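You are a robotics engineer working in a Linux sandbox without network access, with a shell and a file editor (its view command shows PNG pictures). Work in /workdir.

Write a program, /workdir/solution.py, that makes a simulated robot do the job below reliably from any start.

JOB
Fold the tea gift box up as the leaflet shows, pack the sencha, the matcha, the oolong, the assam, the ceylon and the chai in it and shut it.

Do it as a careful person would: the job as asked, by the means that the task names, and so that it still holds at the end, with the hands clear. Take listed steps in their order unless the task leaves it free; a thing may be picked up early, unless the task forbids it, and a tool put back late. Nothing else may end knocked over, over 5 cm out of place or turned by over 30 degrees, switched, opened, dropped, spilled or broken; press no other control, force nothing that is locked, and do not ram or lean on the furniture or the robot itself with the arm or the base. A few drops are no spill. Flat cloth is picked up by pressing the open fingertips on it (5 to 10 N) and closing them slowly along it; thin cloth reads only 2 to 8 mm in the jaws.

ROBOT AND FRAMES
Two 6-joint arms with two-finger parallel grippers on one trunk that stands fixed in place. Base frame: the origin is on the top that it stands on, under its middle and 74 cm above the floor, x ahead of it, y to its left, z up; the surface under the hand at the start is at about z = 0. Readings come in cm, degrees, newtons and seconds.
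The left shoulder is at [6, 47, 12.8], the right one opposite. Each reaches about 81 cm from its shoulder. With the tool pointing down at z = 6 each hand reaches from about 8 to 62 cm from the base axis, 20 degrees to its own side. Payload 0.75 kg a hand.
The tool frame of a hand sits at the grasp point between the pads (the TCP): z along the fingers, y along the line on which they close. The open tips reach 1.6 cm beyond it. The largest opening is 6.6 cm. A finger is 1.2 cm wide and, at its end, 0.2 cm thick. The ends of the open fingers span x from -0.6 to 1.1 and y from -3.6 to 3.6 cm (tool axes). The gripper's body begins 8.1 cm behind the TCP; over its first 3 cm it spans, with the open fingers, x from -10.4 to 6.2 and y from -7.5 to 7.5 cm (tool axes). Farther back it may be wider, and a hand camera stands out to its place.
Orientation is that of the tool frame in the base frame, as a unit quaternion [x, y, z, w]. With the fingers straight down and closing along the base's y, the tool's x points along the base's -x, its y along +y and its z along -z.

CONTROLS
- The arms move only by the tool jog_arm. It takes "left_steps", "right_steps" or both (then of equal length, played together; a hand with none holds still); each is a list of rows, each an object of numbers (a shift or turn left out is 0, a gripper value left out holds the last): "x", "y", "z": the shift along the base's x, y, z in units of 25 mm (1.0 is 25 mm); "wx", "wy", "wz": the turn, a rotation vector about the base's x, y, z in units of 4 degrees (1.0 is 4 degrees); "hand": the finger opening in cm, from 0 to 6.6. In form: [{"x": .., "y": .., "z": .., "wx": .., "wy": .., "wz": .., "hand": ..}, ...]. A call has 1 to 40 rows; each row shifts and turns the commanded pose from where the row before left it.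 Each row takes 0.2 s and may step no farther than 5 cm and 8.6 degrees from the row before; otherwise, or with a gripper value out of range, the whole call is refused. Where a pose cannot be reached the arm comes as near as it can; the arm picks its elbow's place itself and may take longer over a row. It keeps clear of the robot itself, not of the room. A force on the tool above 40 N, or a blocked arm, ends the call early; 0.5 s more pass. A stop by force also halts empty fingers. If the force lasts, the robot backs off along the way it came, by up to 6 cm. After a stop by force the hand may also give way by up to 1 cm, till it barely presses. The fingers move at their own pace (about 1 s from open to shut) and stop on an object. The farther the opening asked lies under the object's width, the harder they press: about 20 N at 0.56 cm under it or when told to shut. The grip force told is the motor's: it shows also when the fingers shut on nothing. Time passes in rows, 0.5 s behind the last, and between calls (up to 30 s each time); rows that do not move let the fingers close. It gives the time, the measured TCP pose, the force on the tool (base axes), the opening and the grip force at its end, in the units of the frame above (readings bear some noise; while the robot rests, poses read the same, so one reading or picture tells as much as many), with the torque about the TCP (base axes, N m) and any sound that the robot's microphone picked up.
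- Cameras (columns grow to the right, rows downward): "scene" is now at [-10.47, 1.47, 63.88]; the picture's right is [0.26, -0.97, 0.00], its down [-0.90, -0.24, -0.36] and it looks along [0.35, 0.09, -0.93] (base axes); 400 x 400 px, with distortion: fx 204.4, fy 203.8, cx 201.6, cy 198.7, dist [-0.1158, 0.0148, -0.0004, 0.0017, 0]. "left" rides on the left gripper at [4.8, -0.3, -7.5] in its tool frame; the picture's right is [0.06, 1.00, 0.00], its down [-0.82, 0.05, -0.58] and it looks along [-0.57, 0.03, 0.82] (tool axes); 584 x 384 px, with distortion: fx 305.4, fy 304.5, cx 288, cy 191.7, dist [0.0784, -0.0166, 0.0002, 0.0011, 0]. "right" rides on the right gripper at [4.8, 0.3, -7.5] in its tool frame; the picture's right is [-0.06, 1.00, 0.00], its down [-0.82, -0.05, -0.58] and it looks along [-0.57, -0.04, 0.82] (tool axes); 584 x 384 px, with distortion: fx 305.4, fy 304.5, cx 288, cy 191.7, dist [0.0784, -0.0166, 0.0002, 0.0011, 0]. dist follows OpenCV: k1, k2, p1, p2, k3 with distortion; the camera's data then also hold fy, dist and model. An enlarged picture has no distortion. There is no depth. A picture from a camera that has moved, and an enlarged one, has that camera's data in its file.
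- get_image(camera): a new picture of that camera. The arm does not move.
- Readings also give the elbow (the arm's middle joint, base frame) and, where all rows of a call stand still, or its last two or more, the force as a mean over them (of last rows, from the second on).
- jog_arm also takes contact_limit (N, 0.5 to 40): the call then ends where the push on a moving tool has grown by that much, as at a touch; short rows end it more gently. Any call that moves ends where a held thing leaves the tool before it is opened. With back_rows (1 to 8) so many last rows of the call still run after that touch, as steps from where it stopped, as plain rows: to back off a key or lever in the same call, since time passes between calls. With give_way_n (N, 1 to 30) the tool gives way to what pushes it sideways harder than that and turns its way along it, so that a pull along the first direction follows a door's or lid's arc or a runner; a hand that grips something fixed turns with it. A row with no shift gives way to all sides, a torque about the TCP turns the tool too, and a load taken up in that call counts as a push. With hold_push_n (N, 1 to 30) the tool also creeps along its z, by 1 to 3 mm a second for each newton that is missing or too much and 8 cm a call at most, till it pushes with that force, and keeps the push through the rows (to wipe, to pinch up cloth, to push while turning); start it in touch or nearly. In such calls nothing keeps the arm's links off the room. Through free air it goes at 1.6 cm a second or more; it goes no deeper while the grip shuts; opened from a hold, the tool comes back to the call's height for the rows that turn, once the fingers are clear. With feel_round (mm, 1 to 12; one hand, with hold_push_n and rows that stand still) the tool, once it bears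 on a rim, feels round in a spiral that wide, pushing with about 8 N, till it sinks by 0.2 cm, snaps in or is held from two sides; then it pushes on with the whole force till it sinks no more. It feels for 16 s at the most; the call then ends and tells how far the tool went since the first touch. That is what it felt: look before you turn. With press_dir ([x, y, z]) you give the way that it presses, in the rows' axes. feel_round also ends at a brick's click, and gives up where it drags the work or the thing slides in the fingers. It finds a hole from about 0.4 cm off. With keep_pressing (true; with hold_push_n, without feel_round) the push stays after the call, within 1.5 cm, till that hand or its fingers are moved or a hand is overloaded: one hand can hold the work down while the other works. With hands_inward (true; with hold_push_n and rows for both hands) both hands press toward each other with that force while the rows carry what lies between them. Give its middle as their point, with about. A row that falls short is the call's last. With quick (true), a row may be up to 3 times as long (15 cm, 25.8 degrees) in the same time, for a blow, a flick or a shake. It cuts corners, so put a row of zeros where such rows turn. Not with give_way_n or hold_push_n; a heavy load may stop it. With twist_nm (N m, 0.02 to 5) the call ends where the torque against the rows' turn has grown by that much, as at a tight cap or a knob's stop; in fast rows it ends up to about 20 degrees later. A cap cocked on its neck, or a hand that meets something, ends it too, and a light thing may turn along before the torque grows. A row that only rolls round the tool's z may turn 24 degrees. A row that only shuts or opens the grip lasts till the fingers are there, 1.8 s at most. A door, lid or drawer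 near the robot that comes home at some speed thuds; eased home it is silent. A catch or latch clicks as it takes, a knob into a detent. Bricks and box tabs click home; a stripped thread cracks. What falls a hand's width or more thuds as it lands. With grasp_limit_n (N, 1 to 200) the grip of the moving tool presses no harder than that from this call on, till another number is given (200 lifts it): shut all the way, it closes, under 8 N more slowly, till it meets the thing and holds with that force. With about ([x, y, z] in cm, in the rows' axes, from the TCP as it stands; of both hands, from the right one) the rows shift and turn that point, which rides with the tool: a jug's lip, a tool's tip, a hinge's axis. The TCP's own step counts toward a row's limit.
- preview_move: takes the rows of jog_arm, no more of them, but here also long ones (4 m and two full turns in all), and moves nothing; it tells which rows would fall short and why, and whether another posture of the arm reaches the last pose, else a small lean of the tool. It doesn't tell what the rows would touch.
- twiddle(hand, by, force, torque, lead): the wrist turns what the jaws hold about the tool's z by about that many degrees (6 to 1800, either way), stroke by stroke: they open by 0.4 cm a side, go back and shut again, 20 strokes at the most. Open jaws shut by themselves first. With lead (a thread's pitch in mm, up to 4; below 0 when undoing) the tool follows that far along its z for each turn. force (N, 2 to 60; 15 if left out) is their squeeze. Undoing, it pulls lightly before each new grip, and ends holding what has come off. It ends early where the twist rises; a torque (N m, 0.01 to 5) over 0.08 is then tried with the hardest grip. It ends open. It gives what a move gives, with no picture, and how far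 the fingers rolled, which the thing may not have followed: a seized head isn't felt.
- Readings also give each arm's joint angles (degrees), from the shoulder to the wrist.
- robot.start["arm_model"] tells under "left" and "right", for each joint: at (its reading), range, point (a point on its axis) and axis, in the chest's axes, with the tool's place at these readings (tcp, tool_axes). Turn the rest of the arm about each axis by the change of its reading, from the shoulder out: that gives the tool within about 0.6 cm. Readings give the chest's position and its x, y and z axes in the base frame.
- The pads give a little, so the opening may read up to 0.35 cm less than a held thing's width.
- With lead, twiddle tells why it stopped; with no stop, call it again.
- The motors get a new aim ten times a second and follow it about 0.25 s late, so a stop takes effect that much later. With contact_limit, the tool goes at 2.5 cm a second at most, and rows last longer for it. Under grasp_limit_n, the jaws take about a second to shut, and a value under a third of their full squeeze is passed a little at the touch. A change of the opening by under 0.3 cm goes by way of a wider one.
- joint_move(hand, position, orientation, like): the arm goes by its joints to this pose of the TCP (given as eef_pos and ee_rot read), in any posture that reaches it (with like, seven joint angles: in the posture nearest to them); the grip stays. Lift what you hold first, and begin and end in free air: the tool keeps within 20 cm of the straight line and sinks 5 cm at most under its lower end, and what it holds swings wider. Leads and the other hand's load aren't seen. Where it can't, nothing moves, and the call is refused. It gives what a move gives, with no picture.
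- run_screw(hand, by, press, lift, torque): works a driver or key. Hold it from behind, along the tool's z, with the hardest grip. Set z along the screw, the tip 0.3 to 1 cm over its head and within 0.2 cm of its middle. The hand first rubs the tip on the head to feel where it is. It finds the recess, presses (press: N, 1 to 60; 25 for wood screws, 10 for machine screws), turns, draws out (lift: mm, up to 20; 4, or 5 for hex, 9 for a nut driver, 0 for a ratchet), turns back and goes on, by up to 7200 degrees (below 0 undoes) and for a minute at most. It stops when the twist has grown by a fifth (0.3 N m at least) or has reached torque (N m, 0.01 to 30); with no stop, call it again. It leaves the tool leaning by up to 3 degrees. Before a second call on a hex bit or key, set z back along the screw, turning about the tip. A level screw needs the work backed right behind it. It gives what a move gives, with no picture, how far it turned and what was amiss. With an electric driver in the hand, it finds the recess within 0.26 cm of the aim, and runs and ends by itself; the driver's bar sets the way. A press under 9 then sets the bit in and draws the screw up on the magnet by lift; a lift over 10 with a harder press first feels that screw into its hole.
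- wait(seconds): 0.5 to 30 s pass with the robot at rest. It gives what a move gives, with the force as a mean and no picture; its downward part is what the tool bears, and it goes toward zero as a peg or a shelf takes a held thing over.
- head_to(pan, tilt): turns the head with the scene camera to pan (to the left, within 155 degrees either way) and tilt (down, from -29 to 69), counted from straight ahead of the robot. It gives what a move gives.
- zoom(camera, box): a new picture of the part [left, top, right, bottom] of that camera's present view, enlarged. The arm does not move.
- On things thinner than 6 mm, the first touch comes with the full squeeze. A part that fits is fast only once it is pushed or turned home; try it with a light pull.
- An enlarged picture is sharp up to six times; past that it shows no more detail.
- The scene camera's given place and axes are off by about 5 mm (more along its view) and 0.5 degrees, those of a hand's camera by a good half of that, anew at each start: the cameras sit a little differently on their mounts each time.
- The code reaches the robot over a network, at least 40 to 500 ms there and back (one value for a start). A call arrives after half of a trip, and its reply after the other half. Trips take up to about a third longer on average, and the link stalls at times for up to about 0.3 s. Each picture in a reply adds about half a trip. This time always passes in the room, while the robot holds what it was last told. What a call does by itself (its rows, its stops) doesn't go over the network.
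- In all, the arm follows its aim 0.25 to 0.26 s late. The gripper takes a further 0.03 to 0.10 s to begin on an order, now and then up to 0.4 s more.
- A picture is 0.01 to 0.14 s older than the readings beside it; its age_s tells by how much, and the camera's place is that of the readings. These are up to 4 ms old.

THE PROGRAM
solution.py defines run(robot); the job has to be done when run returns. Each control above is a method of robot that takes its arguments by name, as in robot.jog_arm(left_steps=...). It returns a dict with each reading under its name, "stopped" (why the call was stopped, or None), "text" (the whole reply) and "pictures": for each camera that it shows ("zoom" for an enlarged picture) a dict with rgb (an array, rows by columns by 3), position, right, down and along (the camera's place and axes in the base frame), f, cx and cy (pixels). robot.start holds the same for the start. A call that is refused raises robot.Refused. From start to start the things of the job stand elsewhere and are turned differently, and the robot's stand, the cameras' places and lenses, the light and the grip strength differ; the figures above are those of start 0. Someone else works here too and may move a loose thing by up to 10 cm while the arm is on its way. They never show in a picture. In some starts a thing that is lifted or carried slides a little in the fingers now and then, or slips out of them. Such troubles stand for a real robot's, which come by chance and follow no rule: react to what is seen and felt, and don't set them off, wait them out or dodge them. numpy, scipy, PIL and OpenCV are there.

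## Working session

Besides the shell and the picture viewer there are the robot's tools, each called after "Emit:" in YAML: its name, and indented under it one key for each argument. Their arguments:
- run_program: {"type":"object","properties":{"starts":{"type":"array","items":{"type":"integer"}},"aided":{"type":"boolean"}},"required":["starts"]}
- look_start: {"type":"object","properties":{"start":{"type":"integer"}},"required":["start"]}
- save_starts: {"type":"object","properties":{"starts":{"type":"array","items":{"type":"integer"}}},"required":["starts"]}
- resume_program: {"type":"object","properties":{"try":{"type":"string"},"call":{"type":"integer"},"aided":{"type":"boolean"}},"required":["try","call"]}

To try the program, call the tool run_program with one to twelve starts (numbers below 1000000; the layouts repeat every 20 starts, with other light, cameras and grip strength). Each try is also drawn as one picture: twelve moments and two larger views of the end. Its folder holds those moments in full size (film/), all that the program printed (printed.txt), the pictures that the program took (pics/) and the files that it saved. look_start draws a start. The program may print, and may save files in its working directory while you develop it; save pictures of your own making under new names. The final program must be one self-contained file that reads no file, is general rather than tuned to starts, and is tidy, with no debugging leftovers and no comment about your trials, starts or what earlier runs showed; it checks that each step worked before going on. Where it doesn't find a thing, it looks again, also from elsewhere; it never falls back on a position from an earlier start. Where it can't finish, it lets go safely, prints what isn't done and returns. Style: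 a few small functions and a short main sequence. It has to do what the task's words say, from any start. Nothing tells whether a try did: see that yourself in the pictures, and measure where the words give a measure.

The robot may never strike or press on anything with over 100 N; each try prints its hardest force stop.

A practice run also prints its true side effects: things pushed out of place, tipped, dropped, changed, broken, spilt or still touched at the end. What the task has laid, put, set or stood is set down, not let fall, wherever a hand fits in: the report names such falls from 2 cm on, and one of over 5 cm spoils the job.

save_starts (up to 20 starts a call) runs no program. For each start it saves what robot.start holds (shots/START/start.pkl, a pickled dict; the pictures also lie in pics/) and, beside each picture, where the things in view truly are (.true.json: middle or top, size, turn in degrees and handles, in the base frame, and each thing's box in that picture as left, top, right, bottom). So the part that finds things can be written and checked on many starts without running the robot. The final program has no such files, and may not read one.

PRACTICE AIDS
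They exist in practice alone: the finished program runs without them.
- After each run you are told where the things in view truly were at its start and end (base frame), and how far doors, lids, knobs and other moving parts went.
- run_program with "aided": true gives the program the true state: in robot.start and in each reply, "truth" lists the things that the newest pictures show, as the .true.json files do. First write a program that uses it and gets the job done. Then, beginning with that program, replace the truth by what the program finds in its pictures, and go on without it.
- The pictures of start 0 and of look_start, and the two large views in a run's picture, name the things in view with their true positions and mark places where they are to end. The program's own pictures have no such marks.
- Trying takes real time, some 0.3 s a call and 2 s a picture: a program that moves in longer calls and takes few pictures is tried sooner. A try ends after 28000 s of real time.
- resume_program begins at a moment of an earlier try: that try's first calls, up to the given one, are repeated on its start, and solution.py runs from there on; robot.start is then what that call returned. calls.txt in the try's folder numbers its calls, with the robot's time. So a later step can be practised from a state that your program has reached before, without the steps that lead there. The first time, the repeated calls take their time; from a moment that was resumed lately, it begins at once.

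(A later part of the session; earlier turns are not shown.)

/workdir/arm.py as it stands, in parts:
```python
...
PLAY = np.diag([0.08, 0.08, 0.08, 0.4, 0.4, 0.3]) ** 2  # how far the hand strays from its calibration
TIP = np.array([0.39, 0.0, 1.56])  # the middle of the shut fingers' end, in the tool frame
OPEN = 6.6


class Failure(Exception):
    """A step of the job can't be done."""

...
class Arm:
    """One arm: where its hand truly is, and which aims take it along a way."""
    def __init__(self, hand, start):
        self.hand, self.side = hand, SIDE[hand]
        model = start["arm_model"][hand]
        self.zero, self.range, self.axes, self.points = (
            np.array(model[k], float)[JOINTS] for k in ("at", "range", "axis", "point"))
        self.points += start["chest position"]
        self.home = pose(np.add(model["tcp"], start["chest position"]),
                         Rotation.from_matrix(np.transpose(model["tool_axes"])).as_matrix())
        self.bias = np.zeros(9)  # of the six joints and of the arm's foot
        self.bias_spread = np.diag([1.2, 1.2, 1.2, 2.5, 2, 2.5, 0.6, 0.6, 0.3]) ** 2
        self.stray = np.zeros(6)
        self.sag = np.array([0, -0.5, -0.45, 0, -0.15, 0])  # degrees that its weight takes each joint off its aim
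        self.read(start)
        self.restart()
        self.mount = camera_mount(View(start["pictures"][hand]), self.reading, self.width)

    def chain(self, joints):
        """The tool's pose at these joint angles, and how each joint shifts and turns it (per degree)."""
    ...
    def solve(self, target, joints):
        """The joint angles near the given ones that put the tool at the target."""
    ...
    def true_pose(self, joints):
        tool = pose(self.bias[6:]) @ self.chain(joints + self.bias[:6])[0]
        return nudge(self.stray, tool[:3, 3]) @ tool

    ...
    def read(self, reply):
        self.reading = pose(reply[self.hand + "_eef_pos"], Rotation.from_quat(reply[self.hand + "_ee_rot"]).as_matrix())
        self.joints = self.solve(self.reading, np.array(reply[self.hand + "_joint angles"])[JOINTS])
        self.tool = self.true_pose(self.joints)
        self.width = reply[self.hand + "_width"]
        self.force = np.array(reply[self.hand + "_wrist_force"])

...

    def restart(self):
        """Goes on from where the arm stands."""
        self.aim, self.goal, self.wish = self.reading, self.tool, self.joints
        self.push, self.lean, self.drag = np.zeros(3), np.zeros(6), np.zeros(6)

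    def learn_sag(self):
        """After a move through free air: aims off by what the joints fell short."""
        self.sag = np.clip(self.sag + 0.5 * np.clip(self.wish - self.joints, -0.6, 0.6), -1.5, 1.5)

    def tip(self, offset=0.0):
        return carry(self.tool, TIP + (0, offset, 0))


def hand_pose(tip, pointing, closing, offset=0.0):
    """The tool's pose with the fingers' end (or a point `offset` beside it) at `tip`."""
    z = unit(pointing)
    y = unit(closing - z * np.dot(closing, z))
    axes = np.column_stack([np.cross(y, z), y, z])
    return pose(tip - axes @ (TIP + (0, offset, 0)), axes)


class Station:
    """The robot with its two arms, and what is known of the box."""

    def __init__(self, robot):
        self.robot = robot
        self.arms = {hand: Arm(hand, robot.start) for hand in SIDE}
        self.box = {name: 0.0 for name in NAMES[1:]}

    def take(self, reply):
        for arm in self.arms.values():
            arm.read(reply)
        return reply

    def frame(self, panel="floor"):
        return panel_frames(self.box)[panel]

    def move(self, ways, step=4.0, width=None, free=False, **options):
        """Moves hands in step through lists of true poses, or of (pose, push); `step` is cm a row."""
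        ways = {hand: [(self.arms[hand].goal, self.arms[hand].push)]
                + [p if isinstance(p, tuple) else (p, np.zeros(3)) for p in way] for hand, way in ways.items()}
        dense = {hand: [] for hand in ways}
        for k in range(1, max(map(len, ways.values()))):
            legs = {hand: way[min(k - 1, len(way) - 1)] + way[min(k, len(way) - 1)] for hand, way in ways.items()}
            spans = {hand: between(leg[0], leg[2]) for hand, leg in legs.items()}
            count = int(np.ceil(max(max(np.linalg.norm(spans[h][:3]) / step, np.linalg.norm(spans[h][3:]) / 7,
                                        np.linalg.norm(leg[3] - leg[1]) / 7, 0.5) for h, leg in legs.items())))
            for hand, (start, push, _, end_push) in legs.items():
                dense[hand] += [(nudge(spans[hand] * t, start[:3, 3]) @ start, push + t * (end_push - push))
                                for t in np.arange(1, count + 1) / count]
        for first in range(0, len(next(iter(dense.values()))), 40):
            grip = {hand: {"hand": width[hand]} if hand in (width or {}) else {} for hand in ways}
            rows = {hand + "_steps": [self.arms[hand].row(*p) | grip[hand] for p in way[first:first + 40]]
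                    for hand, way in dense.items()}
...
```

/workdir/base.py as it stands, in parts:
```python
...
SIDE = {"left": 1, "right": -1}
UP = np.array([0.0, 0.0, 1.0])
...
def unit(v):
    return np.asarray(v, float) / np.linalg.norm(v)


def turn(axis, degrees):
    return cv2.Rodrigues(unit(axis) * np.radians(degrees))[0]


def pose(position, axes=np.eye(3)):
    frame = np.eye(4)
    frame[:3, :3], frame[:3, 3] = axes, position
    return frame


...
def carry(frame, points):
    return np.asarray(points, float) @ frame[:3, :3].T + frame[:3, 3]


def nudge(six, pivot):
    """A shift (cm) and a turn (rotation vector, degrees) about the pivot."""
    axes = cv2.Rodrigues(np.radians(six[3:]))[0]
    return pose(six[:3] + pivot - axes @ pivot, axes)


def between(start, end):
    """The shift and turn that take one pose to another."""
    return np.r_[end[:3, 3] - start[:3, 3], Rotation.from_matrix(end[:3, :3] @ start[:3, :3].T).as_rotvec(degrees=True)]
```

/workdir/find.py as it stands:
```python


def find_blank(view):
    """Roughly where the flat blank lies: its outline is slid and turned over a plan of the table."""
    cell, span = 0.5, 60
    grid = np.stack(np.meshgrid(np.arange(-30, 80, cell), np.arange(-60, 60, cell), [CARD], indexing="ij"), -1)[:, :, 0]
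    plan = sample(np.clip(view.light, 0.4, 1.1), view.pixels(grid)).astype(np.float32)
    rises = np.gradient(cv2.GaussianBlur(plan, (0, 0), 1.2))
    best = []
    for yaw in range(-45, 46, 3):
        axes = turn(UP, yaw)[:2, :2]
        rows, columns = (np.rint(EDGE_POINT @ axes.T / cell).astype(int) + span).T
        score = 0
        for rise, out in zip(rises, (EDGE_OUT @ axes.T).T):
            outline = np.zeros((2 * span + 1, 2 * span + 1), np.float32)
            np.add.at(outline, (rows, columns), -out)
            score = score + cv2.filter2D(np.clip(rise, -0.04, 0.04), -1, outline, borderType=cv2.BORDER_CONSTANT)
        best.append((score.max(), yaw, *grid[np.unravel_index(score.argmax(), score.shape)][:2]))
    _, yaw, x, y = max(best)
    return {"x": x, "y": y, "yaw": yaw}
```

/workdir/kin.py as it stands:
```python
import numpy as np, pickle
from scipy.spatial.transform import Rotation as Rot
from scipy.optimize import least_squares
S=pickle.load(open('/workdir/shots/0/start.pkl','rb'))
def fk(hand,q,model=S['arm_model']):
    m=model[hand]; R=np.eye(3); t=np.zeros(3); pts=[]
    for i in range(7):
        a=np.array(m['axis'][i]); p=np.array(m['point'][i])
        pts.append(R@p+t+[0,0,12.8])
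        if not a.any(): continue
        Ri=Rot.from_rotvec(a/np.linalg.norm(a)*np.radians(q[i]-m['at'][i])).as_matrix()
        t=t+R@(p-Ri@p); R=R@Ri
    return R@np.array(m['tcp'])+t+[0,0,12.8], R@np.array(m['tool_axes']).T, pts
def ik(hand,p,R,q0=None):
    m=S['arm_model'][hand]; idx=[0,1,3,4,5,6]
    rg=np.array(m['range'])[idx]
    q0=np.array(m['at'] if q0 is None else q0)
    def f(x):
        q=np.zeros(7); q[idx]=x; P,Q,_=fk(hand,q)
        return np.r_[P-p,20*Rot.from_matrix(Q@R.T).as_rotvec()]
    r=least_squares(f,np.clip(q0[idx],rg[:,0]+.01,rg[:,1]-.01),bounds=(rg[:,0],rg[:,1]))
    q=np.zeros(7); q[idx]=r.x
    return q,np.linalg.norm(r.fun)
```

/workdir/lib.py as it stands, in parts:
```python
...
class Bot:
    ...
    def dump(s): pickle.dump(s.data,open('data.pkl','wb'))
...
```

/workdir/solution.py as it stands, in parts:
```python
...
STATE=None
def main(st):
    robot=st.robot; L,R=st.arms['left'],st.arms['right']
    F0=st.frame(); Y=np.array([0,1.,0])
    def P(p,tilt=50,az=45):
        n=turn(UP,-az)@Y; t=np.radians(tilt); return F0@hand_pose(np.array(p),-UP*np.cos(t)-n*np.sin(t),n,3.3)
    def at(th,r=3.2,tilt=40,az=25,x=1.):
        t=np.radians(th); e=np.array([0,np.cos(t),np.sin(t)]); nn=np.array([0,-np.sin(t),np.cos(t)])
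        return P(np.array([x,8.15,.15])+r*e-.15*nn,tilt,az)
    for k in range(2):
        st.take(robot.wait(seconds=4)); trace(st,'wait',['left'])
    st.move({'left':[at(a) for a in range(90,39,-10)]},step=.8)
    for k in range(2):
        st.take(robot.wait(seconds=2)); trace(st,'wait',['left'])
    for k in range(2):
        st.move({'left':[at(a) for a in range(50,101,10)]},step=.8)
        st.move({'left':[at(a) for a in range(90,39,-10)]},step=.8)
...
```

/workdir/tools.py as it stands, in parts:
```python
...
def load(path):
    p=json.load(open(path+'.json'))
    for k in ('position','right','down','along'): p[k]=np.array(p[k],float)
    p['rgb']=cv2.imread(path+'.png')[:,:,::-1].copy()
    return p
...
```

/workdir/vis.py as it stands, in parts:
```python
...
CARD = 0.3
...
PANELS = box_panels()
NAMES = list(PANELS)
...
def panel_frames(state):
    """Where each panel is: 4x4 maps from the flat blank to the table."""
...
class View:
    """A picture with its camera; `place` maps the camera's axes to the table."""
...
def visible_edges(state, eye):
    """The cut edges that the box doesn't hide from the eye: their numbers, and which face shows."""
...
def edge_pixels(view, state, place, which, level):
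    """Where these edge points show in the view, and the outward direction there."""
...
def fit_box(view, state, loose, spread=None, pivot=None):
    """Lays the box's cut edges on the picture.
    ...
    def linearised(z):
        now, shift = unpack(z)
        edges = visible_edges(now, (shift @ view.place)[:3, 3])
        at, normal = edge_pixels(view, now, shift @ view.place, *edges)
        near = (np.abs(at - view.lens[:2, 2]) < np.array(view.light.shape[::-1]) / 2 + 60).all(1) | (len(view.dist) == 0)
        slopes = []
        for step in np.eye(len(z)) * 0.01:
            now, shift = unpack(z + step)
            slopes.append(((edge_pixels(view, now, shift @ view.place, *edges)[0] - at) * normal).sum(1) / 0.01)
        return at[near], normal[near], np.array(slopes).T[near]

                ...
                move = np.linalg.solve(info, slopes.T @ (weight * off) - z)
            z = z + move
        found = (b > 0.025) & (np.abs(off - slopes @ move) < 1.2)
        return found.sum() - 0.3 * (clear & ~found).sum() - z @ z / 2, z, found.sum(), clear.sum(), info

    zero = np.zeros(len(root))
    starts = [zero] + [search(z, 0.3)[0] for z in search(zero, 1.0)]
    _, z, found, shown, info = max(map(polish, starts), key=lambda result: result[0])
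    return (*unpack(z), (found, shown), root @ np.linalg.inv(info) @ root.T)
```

```bash
cd /workdir && mkdir -p old && mv an*.py e[0-9]*.py kin.py lib.py old/ && cp arm.py vis.py dbg.py old/ && python3 - <<'E'
s=open('arm.py').read()
i=s.index('def hand_pose(')
s=s[:i]+'''def hand_pose(tip, pointing, closing, offset=0.0):
    """The tool's pose with the fingers' end (or a point `offset` beside it) at `tip`."""
    z = unit(pointing)
    y = unit(closing - z * np.dot(closing, z))
    axes = np.column_stack([np.cross(y, z), y, z])
    return pose(tip - axes @ (TIP + (0, offset, 0)), axes)


class Station:
    """The robot with its two arms, and what is known of the box."""

    def __init__(self, robot):
        self.robot = robot
        self.arms = {hand: Arm(hand, robot.start) for hand in SIDE}
        self.overview = View(robot.start["pictures"]["scene"])
        self.scene_shift = np.eye(4)
        self.box = {name: 0.0 for name in NAMES[1:]}

    def take(self, reply):
        for arm in self.arms.values():
            arm.read(reply)
        return reply

    def frame(self, panel="floor"):
        return panel_frames(self.box)[panel]

    def spot(self, hand, x, y, z):
        """A point given in the box's axes, with y counted toward the hand's own side."""
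        return carry(self.frame(), (x, SIDE[hand] * y, z))

    def finger(self, hand, tip, tilt, swing, twist=None, offset=0.0):
        """The hand's pose with its fingers' end at `tip`.

        It leans by `tilt` toward its own side, turned by `swing` toward the lid. The jaws' line is turned
        by `twist` in the same way; `offset` picks a point on it, outward from the middle."""
        s = SIDE[hand]
        lean, jaws = (turn(UP, self.box["yaw"] - s * a)[:, 1] for a in (swing, swing if twist is None else twist))
        pointing = -UP * np.cos(np.radians(tilt)) - s * lean * np.sin(np.radians(tilt))
        return hand_pose(tip, pointing, jaws, s * offset)

    def over(self, hand, target, height=7.0, width=None):
        """A way up, across at that height and down to the target."""
        def raised(at):
            return pose(UP * max(0.0, height + 3.3 * abs(at[2, 1]) - carry(at, TIP)[2])) @ at

        return [Leg(raised(self.arms[hand].goal)), Leg(raised(target), width=width), Leg(target, step=3)]

    def move(self, ways, free=False, **options):
        """Takes hands along their ways, side by side. With `free` they end in free air."""
        rows = {hand: self.arms[hand].rows(way) for hand, way in ways.items()}
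        count = max(map(len, rows.values()))
        for first in range(0, count, 40):
            steps = {hand + "_steps": (row + [{"x": 0}] * count)[:count][first:first + 40] for hand, row in rows.items()}
            if self.take(self.robot.jog_arm(**steps, **options))["stopped"]:
                for hand in ways:
                    self.arms[hand].restart()
                raise Failure("a move was stopped")
        if free:
            for hand in ways:
                self.arms[hand].learn_sag()

    def settle(self, hand, within=0.12):
        """Corrects a hand that stands in free air till it is at its goal."""
        arm = self.arms[hand]
        for _ in range(2):
            if np.linalg.norm(arm.tool[:3, 3] - arm.goal[:3, 3]) > within:
                self.move({hand: [Leg(arm.goal)]}, free=True)

    def hand_view(self, hand):
        arm = self.arms[hand]
        view = View(self.robot.get_image(camera=hand)["pictures"][hand])
        view.place = arm.tool @ arm.mount
        return view

    def scene_view(self, points):
        """An enlarged picture of the part of the scene that holds these points."""
        pixels = self.overview.pixels(points, self.scene_shift @ self.overview.place)
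        middle, half = (pixels.max(0) + pixels.min(0)) / 2, np.ptp(pixels, axis=0).max() / 2 + 6
        box = np.clip(np.r_[middle - half, middle + half], 0, np.tile(self.overview.light.shape[::-1], 2))
        return View(self.robot.zoom(camera="scene", box=box.astype(int).tolist())["pictures"]["zoom"], self.scene_shift)

    def box_view(self):
        frames = panel_frames(self.box)
        return self.scene_view(np.vstack([carry(frames[n], np.pad(PANELS[n][3], ((0, 0), (0, 1)))) for n in NAMES]))

    def look(self, panels=(), moved=0.4):
        """Finds anew where the box lies and how far these panels are folded."""
        loose = {"x": moved, "y": moved, "yaw": 4 * moved, **{name: 10.0 for name in panels}}
        self.box, _, quality, _ = fit_box(self.box_view(), self.box, loose)
        return quality

    def calibrate(self, hand):
        """Learns from the blank in the hand's picture how the arm truly stands."""
        arm = self.arms[hand]
        arm.stray = np.zeros(6)
        view = self.hand_view(hand)
        view.place = arm.true_pose(arm.joints) @ arm.mount
        tool = arm.true_pose(arm.joints)
        slopes = np.hstack([arm.chain(arm.joints)[1], np.eye(6)[:, :3]])
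        spread = slopes @ arm.bias_spread @ slopes.T + PLAY
        _, shift, quality, left = fit_box(view, self.box, {}, spread, tool[:3, 3])
        seen = shift @ tool
        gain = arm.bias_spread @ slopes.T @ np.linalg.inv(spread)
        arm.bias += gain @ between(tool, seen)
        arm.bias_spread -= gain @ (spread - left) @ gain.T
        arm.stray = between(arm.true_pose(arm.joints), seen)
        arm.tool = seen
        arm.goal = arm.true_pose(arm.wish)
        return quality, between(tool, seen), arm.stray
'''
s=s.replace('''    def restart(self):''','''    def rows(self, way):
        rows = []
        for leg in way:
            start, push = self.goal, self.push
            span = between(start, leg.pose)
            count = max(np.linalg.norm(span[:3]) / leg.step, np.linalg.norm(span[3:]) / 7,
                        np.linalg.norm(leg.push - push) / 7, 0.01)
            for t in np.linspace(0, 1, int(np.ceil(count)) + 1)[1:]:
                row = self.row(nudge(span * t, start[:3, 3]) @ start, push + t * (leg.push - push))
                rows.append(row if leg.width is None else row | {"hand": float(leg.width)})
        return rows

    def restart(self):''')
s=s.replace('''OPEN = 6.6
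''','''OPEN = 6.6

# A stretch of a hand's way: the tool's true pose at its end, its push there (N), cm a row, the jaws' opening.
Leg = namedtuple("Leg", "pose push step width", defaults=(np.zeros(3), 4.0, None))
''')
s=s.replace('0.6, 0.6, 0.3]) ** 2','0.9, 0.9, 0.3]) ** 2')
open('arm.py','w').write(s)
s=open('vis.py').read()
s=s.replace("""        near = (np.abs(at - view.lens[:2, 2]) < np.array(view.light.shape[::-1]) / 2 + 60).all(1) | (len(view.dist) == 0)
""","""        half = np.array(view.light.shape[::-1]) / 2
        near = (np.abs(at - half) < half + 60).all(1)
""").replace("(found, shown), root","(int(found), int(shown)), root")
open('vis.py','w').write(s)
s=open('base.py').read()
s="from collections import namedtuple\n\n"+s
open('base.py','w').write(s)
E
cat > job.py <<'E'


# ---------------------------------------------------------------- folding

OTHER = {"left": "right", "right": "left"}
CREASE = 0.084  # N cm per degree and cm of crease


def spring_back(angle):
    """How far a crease springs back from this angle."""
    return min(angle, 11 + 0.37 * angle)


def sweep(st, panel, spot, angles):
    """Where a spot of the flat blank goes as its panel folds through the angles, and the push that this takes."""
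    _, point, axis, outline = PANELS[panel]
    lever = np.linalg.norm(np.cross([spot[0] - point[0], spot[1] - point[1], 0], axis))
    stiffness = CREASE * np.linalg.norm(np.subtract(outline[0], outline[-1]))
    for angle in angles:
        frame = panel_frames({**st.box, panel: angle})[panel]
        moment = stiffness * np.clip(angle - st.box[panel], 0, spring_back(angle))
        yield angle, carry(frame, spot), frame[:3, 2] * moment / lever


def arc(start, end, gap=10):
    return np.linspace(start, end, int(np.ceil(abs(end - start) / gap)) + 1)


def bent(st, panel, angle):
    """Notes where a panel comes to rest once it was folded to this angle."""
    st.box[panel] = max(st.box[panel], angle - spring_back(angle))


def get_ready(st):
    """Finds the blank, and learns from it how the cameras and the arms truly stand."""
    st.box.update(find_blank(st.overview))
    ways = {hand: st.over(hand, st.finger(hand, st.spot(hand, -3, 18, 14), 10, 15), 20) for hand in SIDE}
    st.move(ways, free=True)
    loose, spread = {"x": 0.7, "y": 0.7, "yaw": 2.0}, np.diag([0.01, 0.01, 0.8, 0.01, 0.01, 0.01]) ** 2
    st.box, st.scene_shift, _, _ = fit_box(st.box_view(), st.box, loose, spread)
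    for x, y, z, tilt, swing, twist in ((-6, 11, 10, 10, 15, 15), (-4, 11, 6, 15, 40, 75), (-3, 11, 5, 35, 30, 20)):
        st.move({hand: [Leg(st.finger(hand, st.spot(hand, x, y, z), tilt, swing, twist))] for hand in SIDE}, free=True)
        for hand in SIDE:
            st.calibrate(hand)


def hold_down(st, hand, x, y, ways=None):
    """Pins the card to the table with the shut fingers, while the other hand goes its way."""
    arm = st.arms[hand]
    down = st.finger(hand, st.spot(hand, x, y, CARD), 25, 35, 0)
    way = st.over(hand, pose(1.2 * UP) @ down, width=0) + [Leg(down, step=0.6), Leg(down, -15 * UP)]
    st.move({hand: way, **(ways or {})})
    missing = 27 - arm.force[2]
    if abs(missing) > 3:
        st.move({hand: [Leg(down, arm.push - 0.8 * missing * UP)]})


def lift_ear(st, hand):
    """Bends a back ear off the table by the friction of a fingertip that pushes on its edge."""
    s, side, ear = SIDE[hand], f"{hand} side", f"{hand} back ear"
    edge, out = np.array([10.5, s * 11.86, 0]), unit([1, s * 1.85, 0])

    def at(point):
        return st.finger(hand, point, 20, 28.4, offset=3.3)

    floor = st.frame()
    hold_down(st, OTHER[hand], 3.5, 1.5, {hand: st.over(hand, at(carry(floor, edge + 0.7 * out + UP)), width=OPEN)})
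    st.calibrate(hand)
    st.move({hand: [Leg(at(carry(floor, edge + 0.6 * out + 0.05 * UP)), step=0.3),
                    Leg(at(carry(floor, edge - 0.1 * out)), -floor[:3, :3] @ out * 10, 0.3)]})
    touch = carry(np.linalg.inv(floor), st.arms[hand].tip(3.3 * s))
    log('   touch', touch, (touch - edge) @ out)
    way = []
    for angles in ((0, 0), (6, 16), (7, 30), (7, 45)):
        frame = panel_frames({**st.box, side: angles[0], ear: angles[1]})[ear]
        way.append(Leg(at(carry(frame, touch + 0.2 * UP) - 0.2 * UP), -22 * frame[:3, :3] @ out, 0.25))
    st.move({hand: way})
    st.move({hand: [Leg(pose(floor[:3, :3] @ out * 1.5) @ st.arms[hand].goal, step=0.5)]})
    st.box[ear] = 15
    st.look([ear])


def wedge_under_side(st, hand):
    """Slides a fingertip under the raised ear to the side's corner, and bends the side up from there."""
    s, side = SIDE[hand], f"{hand} side"

    def at(point):
        return st.finger(hand, point, 44, 45, offset=3.3)

    st.move({hand: st.over(hand, at(st.spot(hand, 9.8, 13.6, 1.2)), 3)}, free=True)
    st.calibrate(hand)
    st.move({hand: [Leg(at(st.spot(hand, *p)), step=0.5) for p in ((9.5, 13.2, 0.2), (8, 11.8, 0.1), (5.8, 11.5, 0.1))]})
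    way = [Leg(at(point), push, 0.6) for _, point, push in sweep(st, side, (5.5, s * 11.4, -0.15), arc(10, 70))]
    st.move({hand: way})
    st.move({hand: [Leg(at(st.spot(hand, 6.5, 12, 2)), step=0.8), Leg(at(st.spot(hand, 8, 14, 2.5)), step=1.5)]})
    bent(st, side, 70)
    st.look([side, f"{hand} back ear"])


def crease_side(st, hand, most=155):
    """Presses a raised side well past the upright, so that it springs back to there."""
    s, side = SIDE[hand], f"{hand} side"
    path = list(sweep(st, side, (0, s * 11.65, -0.3), arc(st.box[side], most)))
    way = [Leg(st.finger(hand, point, np.interp(angle, (45, 100), (42, 25)), 35, 0), push, 0.7) for angle, point, push in path]
    start = pose(st.frame()[:3, :3] @ (0, 2 * s, 0)) @ way[0].pose
    hold_down(st, OTHER[hand], 0, 1.5, {hand: st.over(hand, start, width=0)})
    st.move({hand: way})
    back = [Leg(leg.pose, step=1.2) for leg, (angle, _, _) in zip(way, path) if 65 < angle < most - 20][::-1]
    st.move({hand: back + [Leg(pose(st.frame()[:3, :3] @ (0, 3 * s, 1)) @ back[-1].pose)]})
    bent(st, side, most)
    st.look([side, f"{hand} back ear"])

E
cat > dbg.py <<'E'
def draw(view,state,shift=np.eye(4),col=(255,0,0),im=None,k=1):
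    if im is None: im=cv2.resize((255*(view.rgb/255.)**.7).astype(np.uint8),None,fx=k,fy=k,interpolation=cv2.INTER_CUBIC)
    place=shift@view.place
    at,n=edge_pixels(view,state,place,*visible_edges(state,place[:3,3]))
    for p in at: cv2.circle(im,tuple(np.rint((p+.5)*k-.5).astype(int)),1 if k>1 else 0,col,-1)
    return im
def true_state(truth,state=None):
    s=dict(state or {n:0. for n in NAMES[1:]})
    M={'front wall':'front','wall top':'rim','inner wall':'inner','back wall':'back','lid flap':'flap','left lid wing':'left wing','right lid wing':'right wing'}
    for t in truth or []:
        if t['name']=='tea gift box': s.update(x=t['centre'][0],y=t['centre'][1],yaw=t['yaw']+90)
        elif 'now' in t: n=t['name'][13:]; s[M.get(n,n)]=t['now']
    return s
import pickle
np.set_printoptions(precision=2,suppress=True,linewidth=200)
def fm(v,n=2): return ','.join(f'{x:.{n}f}' for x in v)
def log(*a):
    with open('log.txt','a') as f: print(*a,file=f)
SHORT={'left side':'LS','right side':'RS','left front ear':'LFE','right front ear':'RFE','left back ear':'LBE','right back ear':'RBE','left wing':'LW','right wing':'RW'}
def brief(s,old=None): return ' '.join(f'{SHORT.get(k,k)}={v:.1f}' if k in('x','y') else f'{SHORT.get(k,k)}={v:.0f}' for k,v in s.items() if abs(v-(old or {}).get(k,0))>(.12 if k in('x','y') else 1.4 if k!='yaw' else .6))
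class Spy:
    """wraps robot: counts calls, keeps truth"""
    def __init__(s,robot): s.robot=robot; s.start=robot.start; s.n=0; s.Refused=robot.Refused; s.true=true_state(robot.start.get('truth')); s.last=robot.start; s.seen={}; s.told={}; s.views=[]; s.things={}
    def __getattr__(s,name):
        def call(**kw):
            s.n+=1; r=getattr(s.robot,name)(**kw); s.last=r
            s.true=true_state(r.get('truth'),s.true); s.seen={k:v for k,v in true_state(r.get('truth'),{'_':0}).items() if k!='_'}
            s.things.update({t['name']:t for t in r.get('truth') or []})
            extra=[l for l in r['text'].split('\n') if l and not l.startswith(('time_s','left','right','chest','head','stopped','stops so','taken')) and 'times; it has' not in l]
            if r.get('stopped'): log('  STOP',r['stopped'][:150])
            if extra and name not in('zoom',): log('  ',str(extra)[:200])
            return r
        return call
    def news(s):
        t=brief(s.seen,s.told); 
        for k in s.seen:
            if brief({k:s.seen[k]},s.told): s.told[k]=s.seen[k]
        return t
def trace(st,label='',hands=('left','right')):
    F=np.linalg.inv(st.frame()) if 'x' in st.box else np.eye(4); out=[]
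    for h in hands:
        a=st.arms[h]; out.append(f"{h[0]} {fm(carry(F,a.tip()),1)} e {fm(F[:3,:3]@(a.tip()-carry(a.goal,TIP)),1)} F {fm(F[:3,:3]@a.force,0)}"+(f" w{a.width:.1f}" if .05<a.width<6.5 else ''))
    log(f"#{st.robot.n} {st.robot.last.get('time_s',0):.0f}s {label}",' | '.join(out),'|',st.robot.news())
SNAPS={}
def snap(st):
    SNAPS[st.robot.n]=pickle.dumps(({k:v for k,v in st.__dict__.items() if k not in('robot','arms','overview') and not callable(v)},{h:a.__dict__ for h,a in st.arms.items()},st.robot.true,{k:v for k,v in st.overview.__dict__.items() if k in('place','lens','dist')}))
TRUST=True
def begin(robot):
    robot=Spy(robot)
    if STATE is None:
        st=Station(robot)
    else:
        import base64
        d,arms,true,ov=pickle.loads(base64.b64decode(STATE[1])); robot.n=STATE[0]; robot.true=true
        st=Station.__new__(Station); st.__dict__.update(d); st.robot=robot; st.arms={}
        st.overview=View.__new__(View); st.overview.__dict__.update(ov,light=np.zeros((400,400)))
        for h,a in arms.items(): st.arms[h]=Arm.__new__(Arm); st.arms[h].__dict__.update(a)
    mv,cal,look,sv,hv=st.move,st.calibrate,st.look,st.scene_view,st.hand_view
    def move(ways,*a,**k):
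        try: return mv(ways,*a,**k)
        finally: trace(st,'',list(ways)); snap(st)
    def calibrate(h):
        r=cal(h); log(f'#{robot.n} cal {h}',r[0],'shift',fm(r[1],1),'stray',fm(r[2],1)); snap(st); return r
    def truth():
        t=dict(robot.true)
        if hasattr(st,'offset'):
            for k,d in st.offset.items(): t[k]+=d
        return t
    def keep(v,kind):
        if robot.true.get('x') and not hasattr(st,'offset') and not np.allclose(st.scene_shift,np.eye(4)): st.offset={k:st.box[k]-robot.true[k] for k in('x','y','yaw')}
        robot.views.append(dict(n=robot.n,kind=kind,rgb=v.rgb,place=v.place,lens=v.lens,dist=v.dist,box=dict(st.box),true=truth(),seen=list(robot.seen),things=dict(robot.things),tools={h:(a.tool,a.width) for h,a in st.arms.items()})); return v
    def look2(*a,**k):
        r=look(*a,**k); t=truth()
        if 'x' in t:
            log(f'#{robot.n} look',r,robot.news(),'| off',brief({k:st.box[k]-t[k] for k in robot.seen}),'| unseen',brief({k:st.box[k] for k in (a[0] if a else ()) if k not in robot.seen}))
            if TRUST: st.box.update({k:t[k] for k in robot.seen})
        else: log(f'#{robot.n} look',r,brief(st.box))
        snap(st); return r
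    st.move,st.calibrate,st.look=move,calibrate,look2
    st.scene_view=lambda p:keep(sv(p),'scene'); st.hand_view=lambda h:keep(hv(h),h)
    return st
def run(robot):
    st=begin(robot)
    try: main(st)
    except Failure as e: log('FAILURE',e)
    finally: pickle.dump(SNAPS,open('snaps.pkl','wb')); pickle.dump(st.robot.views,open('views.pkl','wb'))
STATE=None
E
cat > mk.sh <<'E'
#!/bin/bash
# mk.sh [-r RUN CALL] 'python statements for main(st)' : build a dev solution.py (optionally with a resumed state)
cd /workdir
if [ "$1" = "-r" ]; then R=$2; C=$3; shift 3; fi
cat base.py vis.py find.py arm.py job.py dbg.py > solution.py
if [ -f "$1" ]; then cat "$1" >> solution.py; else printf 'def main(st):\n    %s\n' "$1" >> solution.py; fi
if [ -n "$R" ]; then python3 - <<PY >> solution.py
import pickle,base64,glob
d=pickle.load(open(glob.glob('/workdir/runs/$R*/snaps.pkl')[0],'rb'))
print('STATE=',repr(($C,base64.b64encode(d[$C]).decode())))
PY
fi
python3 -m py_compile solution.py
E
cat > fake.py <<'E'
"""kinematic stand-in for the robot with clearance checks: fake.py START... (uses solution.py)"""
import pickle,numpy as np,sys,os,json,inspect
from scipy.spatial.transform import Rotation
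from scipy.spatial import cKDTree
class Refused(Exception): pass
def blk(x,y,z,n=(3,3,3)): return np.stack(np.meshgrid(*[np.linspace(*r,k) for r,k in zip((x,y,z),n)]),-1).reshape(-1,3)
def cloud(w):
    P=[]
    for s in (1,-1):
        for t in np.linspace(0,1,8):
            z=1.56-7.2*t; P.append(blk((-.1-2.3*t,.88+1.2*t),(w/2+.7*t,w/2+.2+3.05*t),(z,z),(2,2,1))*[1,s,1])
        P.append(blk((-1.5,2),(w/2+.7,w/2+4.2),(-6.5,-8.1),(2,2,2))*[1,s,1])
    P+=[blk((-2.5,3.2),(-5.2,5.2),(-8.1,-11),(3,6,2)),blk((-10.4,-3),(-2.2,2.2),(-8.1,-12.5),(4,3,3)),blk((3,6.2),(-2,2),(-7.5,-10),(2,3,2)),blk((-2.8,2.8),(-2.8,2.8),(-12,-21),(2,2,5))]
    return np.vstack(P)
class Fake:
    Refused=Refused
    def __init__(s,S,n=1):
        s.S=S; s.start=pickle.load(open(f'/workdir/shots/{n}/start.pkl','rb')); T=json.load(open(f'/workdir/shots/{n}/pics/000_scene.true.json'))['things']
        s.box=S.true_state(T); s.tins={t['name']:np.array(t['centre']) for t in T if t['name'] in('sencha','matcha','oolong','assam','ceylon','chai')}
        s.F0=np.linalg.inv(S.panel_frames(s.box)['floor'])
        s.r=dict(s.start); s.arms={h:S.Arm(h,s.start) for h in S.SIDE}; s.t=0; s.trail=[]; s.warn={}; s.all={}
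    def note(s,k,v,lim):
        if v<lim: s.warn[k]=min(v,s.warn.get(k,1e9))
    def set(s,h,T):
        a=s.arms[h]; q=a.solve(T,a.joints); A=a.chain(q)[0]; e=s.S.between(A,T)
        s.note(h+' UNREACHED',-np.abs(e).max(),-.1); s.note(h+' jump',-np.abs(q-a.joints).max(),-22)
        s.note(h+' q5',q[4],18); s.note(h+' limit',np.minimum(q-a.range[:,0],a.range[:,1]-q).min(),8)
        a.aim=T; a.joints=q; s.r[h+'_eef_pos']=list(A[:3,3]); s.r[h+'_ee_rot']=list(Rotation.from_matrix(A[:3,:3]).as_quat()); s.r[h+'_joint angles']=list(np.insert(q,2,0))
    def check(s,goals):
        C={}
        for h in s.arms:
            T=goals[h]; w=s.r[h+'_width']; L=cloud(w); C[h]=P=s.S.carry(T,L)
            s.note(h+' table',P[(L[:,2]<-1)&(P[:,0]>-3),2].min(initial=9),.6)
            for k,c in s.tins.items(): s.note(h+' '+k,np.maximum(np.linalg.norm(P[:,:2]-c[:2],axis=1)-1.9,P[:,2]-1.9).min(),.2)
            B=s.S.carry(s.F0,P); m=(np.abs(B[:,1])<21)&(B[:,2]<27); s.note(h+' leaflet',((26.5-B[m,0])*.81+B[m,2]*.59).min(initial=9),1.5)
            t=np.clip(P[:,2]/60,0,1); s.note(h+' pole',(np.hypot(P[:,0]+14*t,P[:,1])-np.where(P[:,2]<3,4.5,2.5)).min(),1.5)
        s.note('hands',cKDTree(C['left']).query(C['right'])[0].min(),2.)
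    def reply(s):
        s.r['time_s']=round(s.t,1)
        if s.warn:
            fr=[f for f in inspect.stack() if f.filename.endswith('solution.py') and f.function not in('move','call','<lambda>','settle')]
            key='<'.join(f'{f.function}:{f.lineno}' for f in fr[:2] if f.function not in('main','run'))
            print(' ',key,' '.join(f'{k} {v:.1f};' for k,v in s.warn.items())); s.warn={}
        return dict(s.r)
    def jog_arm(s,left_steps=None,right_steps=None,**k):
        n=len(left_steps or right_steps); assert n<=40
        for i in range(n):
            for h,rows in (('left',left_steps),('right',right_steps)):
                if not rows: continue
                row=rows[i]; assert len(rows)==n
                v=np.array([row.get(k,0) for k in ('x','y','z','wx','wy','wz')])*[2.5,2.5,2.5,4,4,4]
                assert np.linalg.norm(v[:3])<=5 and np.linalg.norm(v[3:])<=8.6
                a=s.arms[h]; s.set(h,s.S.nudge(v,a.aim[:3,3])@a.aim)
                if 'hand' in row: s.r[h+'_width']=row['hand']
            s.check({h:a.aim for h,a in s.arms.items()})
        s.t+=.2*n+.8
        return s.reply()
    def joint_move(s,hand,position,orientation,**k):
        s.arms[hand].joints=s.arms[hand].solve(s.S.pose(position,Rotation.from_quat(orientation).as_matrix()),s.arms[hand].joints)
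        s.set(hand,s.S.pose(position,Rotation.from_quat(orientation).as_matrix())); s.t+=2; return s.reply()
    def zoom(s,**k): s.t+=1.2; return s.reply()|{'pictures':{'zoom':s.start['pictures']['scene']}}
    def get_image(s,**k): s.t+=1.2; return s.reply()
    def __getattr__(s,n): return lambda **k: s.reply()
if __name__=='__main__':
    sys.path.insert(0,'/workdir'); import solution as S
    os.makedirs('/tmp/f',exist_ok=True); os.chdir('/tmp/f')
    S.fit_box=lambda view,state,loose,spread=None,pivot=None:(state,np.eye(4),(200,200),np.eye(6+len(loose))*1e-3)
    S.STIFFNESS=S.STIFFNESS*1e4; S.LAG=S.LAG*0; init=S.Arm.__init__
    def init2(a,*x): init(a,*x); a.sag=a.sag*0
    S.Arm.__init__=init2; S.STATE=None; S.FAKE=True
    for n in sys.argv[1:] or [1]:
        open('log.txt','w'); print('start',n); f=Fake(S,int(n)); S.find_blank=lambda v:{k:f.box[k] for k in('x','y','yaw')}; S.fake=f; S.run(f); print('time %.0f'%f.t, [l for l in open('log.txt') if 'FAIL' in l])
E
sed -i 's/    if abs(missing) > 3:/    if abs(missing) > 3:/' job.py
./mk.sh 'get_ready(st); lift_ear(st,"right"); wedge_under_side(st,"right"); crease_side(st,"right")' && python3 fake.py 1 4 17 5
```

```text
start 1
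time 61 []
start 4
time 61 []
start 17
  get_ready:575 right UNREACHED -4.3; right limit 0.0;
  get_ready:579 right UNREACHED -0.2; right limit 0.0; hands 0.3; right pole 0.4;
  get_ready:579 right UNREACHED -0.2; right limit 0.0; right pole 0.6; hands 0.1;
  get_ready:579 right limit 0.0; hands 0.3; right UNREACHED -0.2;
  hold_down:589<lift_ear:604 right UNREACHED -0.2; right limit 0.0; hands 0.2;
  hold_down:592<lift_ear:604 hands 0.4;
  lift_ear:606 right UNREACHED -0.2; right limit 0.0; hands 0.4;
  lift_ear:606 right UNREACHED -0.2; right limit 0.0; hands 0.4;
  lift_ear:614 right UNREACHED -0.2; right limit 0.0; hands 0.2;
  lift_ear:614 right UNREACHED -0.2; right limit 0.0; hands 0.3;
  lift_ear:614 right UNREACHED -0.2; right limit 0.0; hands 0.2;
  lift_ear:615 right UNREACHED -0.2; right limit 0.0; hands 1.1;
  wedge_under_side:627 right UNREACHED -6.4; right limit 0.0; hands 0.5;
  wedge_under_side:629 right UNREACHED -4.0; right limit 0.0;
  wedge_under_side:629 right UNREACHED -0.2; right limit 0.0;
  wedge_under_side:631 right UNREACHED -0.2; right limit 0.0;
  wedge_under_side:632 right UNREACHED -0.2; right limit 0.0;
  hold_down:589<crease_side:643 right UNREACHED -0.2; right limit 0.0;
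  crease_side:644 right UNREACHED -0.2; right limit 0.0; hands 0.6;
  crease_side:646 right UNREACHED -0.2; right limit 0.0; hands 0.6;
time 101 []
start 5
  wedge_under_side:629 right chai -0.2;
  wedge_under_side:631 right chai 0.1;
time 61 []
```

```bash
cd /workdir && python3 - <<'E'
import pickle
for n in range(20):
    s=pickle.load(open(f'shots/{n}/start.pkl','rb')); print(n,s['left_joint angles'],s['right_joint angles'],s['right_ee_rot'])
E
```

```text
0 [25.8, -18.8, 0.0, 102.0, -0.1, 97.5, 25.7] [0.0, -3.8, 0.0, 99.2, -0.1, 85.4, -0.2] [-0.002, 1.0, -0.001, -0.007]
1 [22.6, -13.1, 0.0, 101.7, -0.1, 92.3, 22.4] [0.1, -3.8, 0.0, 99.2, 0.1, 85.5, 0.1] [0.001, 1.0, 0.001, -0.008]
2 [17.0, -8.9, 0.0, 95.4, -0.1, 94.3, 16.9] [64.4, 45.2, 0.0, 23.9, 0.1, 112.0, 64.2] [-0.002, 1.0, -0.008, -0.004]
3 [15.4, -16.5, 0.0, 92.7, 0.0, 104.5, 15.3] [0.1, -3.8, 0.0, 99.2, -0.1, 85.5, -0.2] [-0.002, 1.0, -0.001, -0.007]
4 [10.2, -4.3, 0.0, 87.8, -0.1, 97.3, 10.1] [0.1, -3.8, 0.0, 99.2, 0.1, 85.5, 0.2] [0.002, 1.0, 0.001, -0.007]
5 [2.2, -15.9, 0.0, 106.0, 0.1, 90.5, 2.2] [0.0, -3.8, 0.0, 99.2, -0.1, 85.4, -0.2] [-0.001, 1.0, -0.001, -0.007]
6 [1.2, -10.4, 0.0, 92.0, -0.2, 99.2, 0.9] [64.4, 44.3, 0.0, 25.6, 0.1, 111.2, 64.2] [-0.002, 1.0, -0.008, -0.004]
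7 [36.7, -8.5, 0.0, 84.7, -0.1, 104.6, 36.7] [-0.1, -3.7, 0.0, 99.1, -0.1, 85.5, -0.2] [0.0, 1.0, -0.001, -0.007]
8 [24.0, -19.9, 0.0, 97.7, 0.0, 102.9, 23.9] [0.1, -3.8, 0.0, 99.2, -0.1, 85.5, 0.0] [-0.001, 1.0, -0.001, -0.007]
9 [24.7, -14.1, 0.0, 92.6, 0.0, 102.3, 24.6] [0.1, -3.8, 0.0, 99.2, 0.0, 85.4, 0.1] [0.0, 1.0, 0.0, -0.007]
10 [6.0, -13.3, 0.0, 91.4, -0.1, 102.6, 5.9] [0.1, -3.8, 0.0, 99.2, 0.1, 85.5, -0.2] [-0.003, 1.0, 0.001, -0.008]
11 [17.7, 1.0, 0.0, 80.4, -0.1, 99.6, 17.6] [56.6, 46.2, 0.0, 21.8, 0.1, 112.8, 56.4] [-0.002, 1.0, -0.005, -0.004]
12 [10.6, -12.2, 0.0, 87.2, -0.1, 105.8, 10.5] [64.2, 41.5, 0.0, 30.3, -0.1, 108.7, 63.9] [-0.002, 1.0, -0.004, -0.001]
13 [36.0, -13.2, 0.0, 90.7, 0.0, 103.0, 36.0] [63.5, 36.1, 0.0, 40.6, 0.0, 104.3, 63.3] [-0.002, 1.0, -0.008, -0.003]
14 [24.3, -13.1, 0.0, 97.4, 0.0, 96.3, 24.3] [0.1, -3.8, 0.0, 99.2, -0.1, 85.4, 0.1] [0.0, 1.0, -0.001, -0.007]
15 [24.7, -9.7, 0.0, 97.7, 0.2, 92.8, 24.7] [0.0, -3.8, 0.0, 99.2, -0.1, 85.5, -0.1] [-0.001, 1.0, -0.001, -0.007]
16 [21.7, -23.9, 0.0, 95.6, -0.1, 108.9, 21.6] [63.9, 38.5, 0.0, 36.2, 0.1, 106.3, 63.6] [-0.003, 1.0, -0.008, -0.004]
17 [19.6, -13.6, 0.0, 88.2, -0.1, 106.2, 19.5] [56.8, 46.6, 0.0, 21.1, 0.0, 113.2, 56.4] [-0.003, 1.0, -0.006, -0.004]
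18 [7.8, -17.3, 0.0, 97.4, -0.2, 100.4, 7.6] [0.0, -3.8, 0.0, 99.2, -0.1, 85.5, -0.2] [-0.002, 1.0, -0.001, -0.008]
19 [24.1, -14.9, 0.0, 84.4, 0.2, 111.1, 24.1] [0.1, -3.8, 0.0, 99.2, -0.1, 85.5, 0.1] [0.0, 1.0, -0.001, -0.007]
```

```bash
cd /workdir && python3 - <<'E'
s=open('job.py').read()
s=s.replace("""    ways = {hand: st.over(hand, st.finger(hand, st.spot(hand, -3, 18, 14), 10, 15), 20) for hand in SIDE}
    st.move(ways, free=True)
""","""    st.move({hand: [Leg(st.finger(hand, st.spot(hand, -3, 18, 14), 10, 15))] for hand in SIDE}, free=True)
""")
open('job.py','w').write(s)
s=open('arm.py').read()
s=s.replace("""        self.points += start["chest position"]
""","""        self.points += start["chest position"]
        self.range[2, 0] = 15  # the elbow is never quite stretched
""")
open('arm.py','w').write(s)
E
./mk.sh 'get_ready(st); lift_ear(st,"right"); wedge_under_side(st,"right"); crease_side(st,"right")' && python3 fake.py 17 11
```

```text
start 17
  get_ready:575 right jump -32.7;
time 59 []
start 11
  get_ready:575 right jump -29.7;
time 59 []
```

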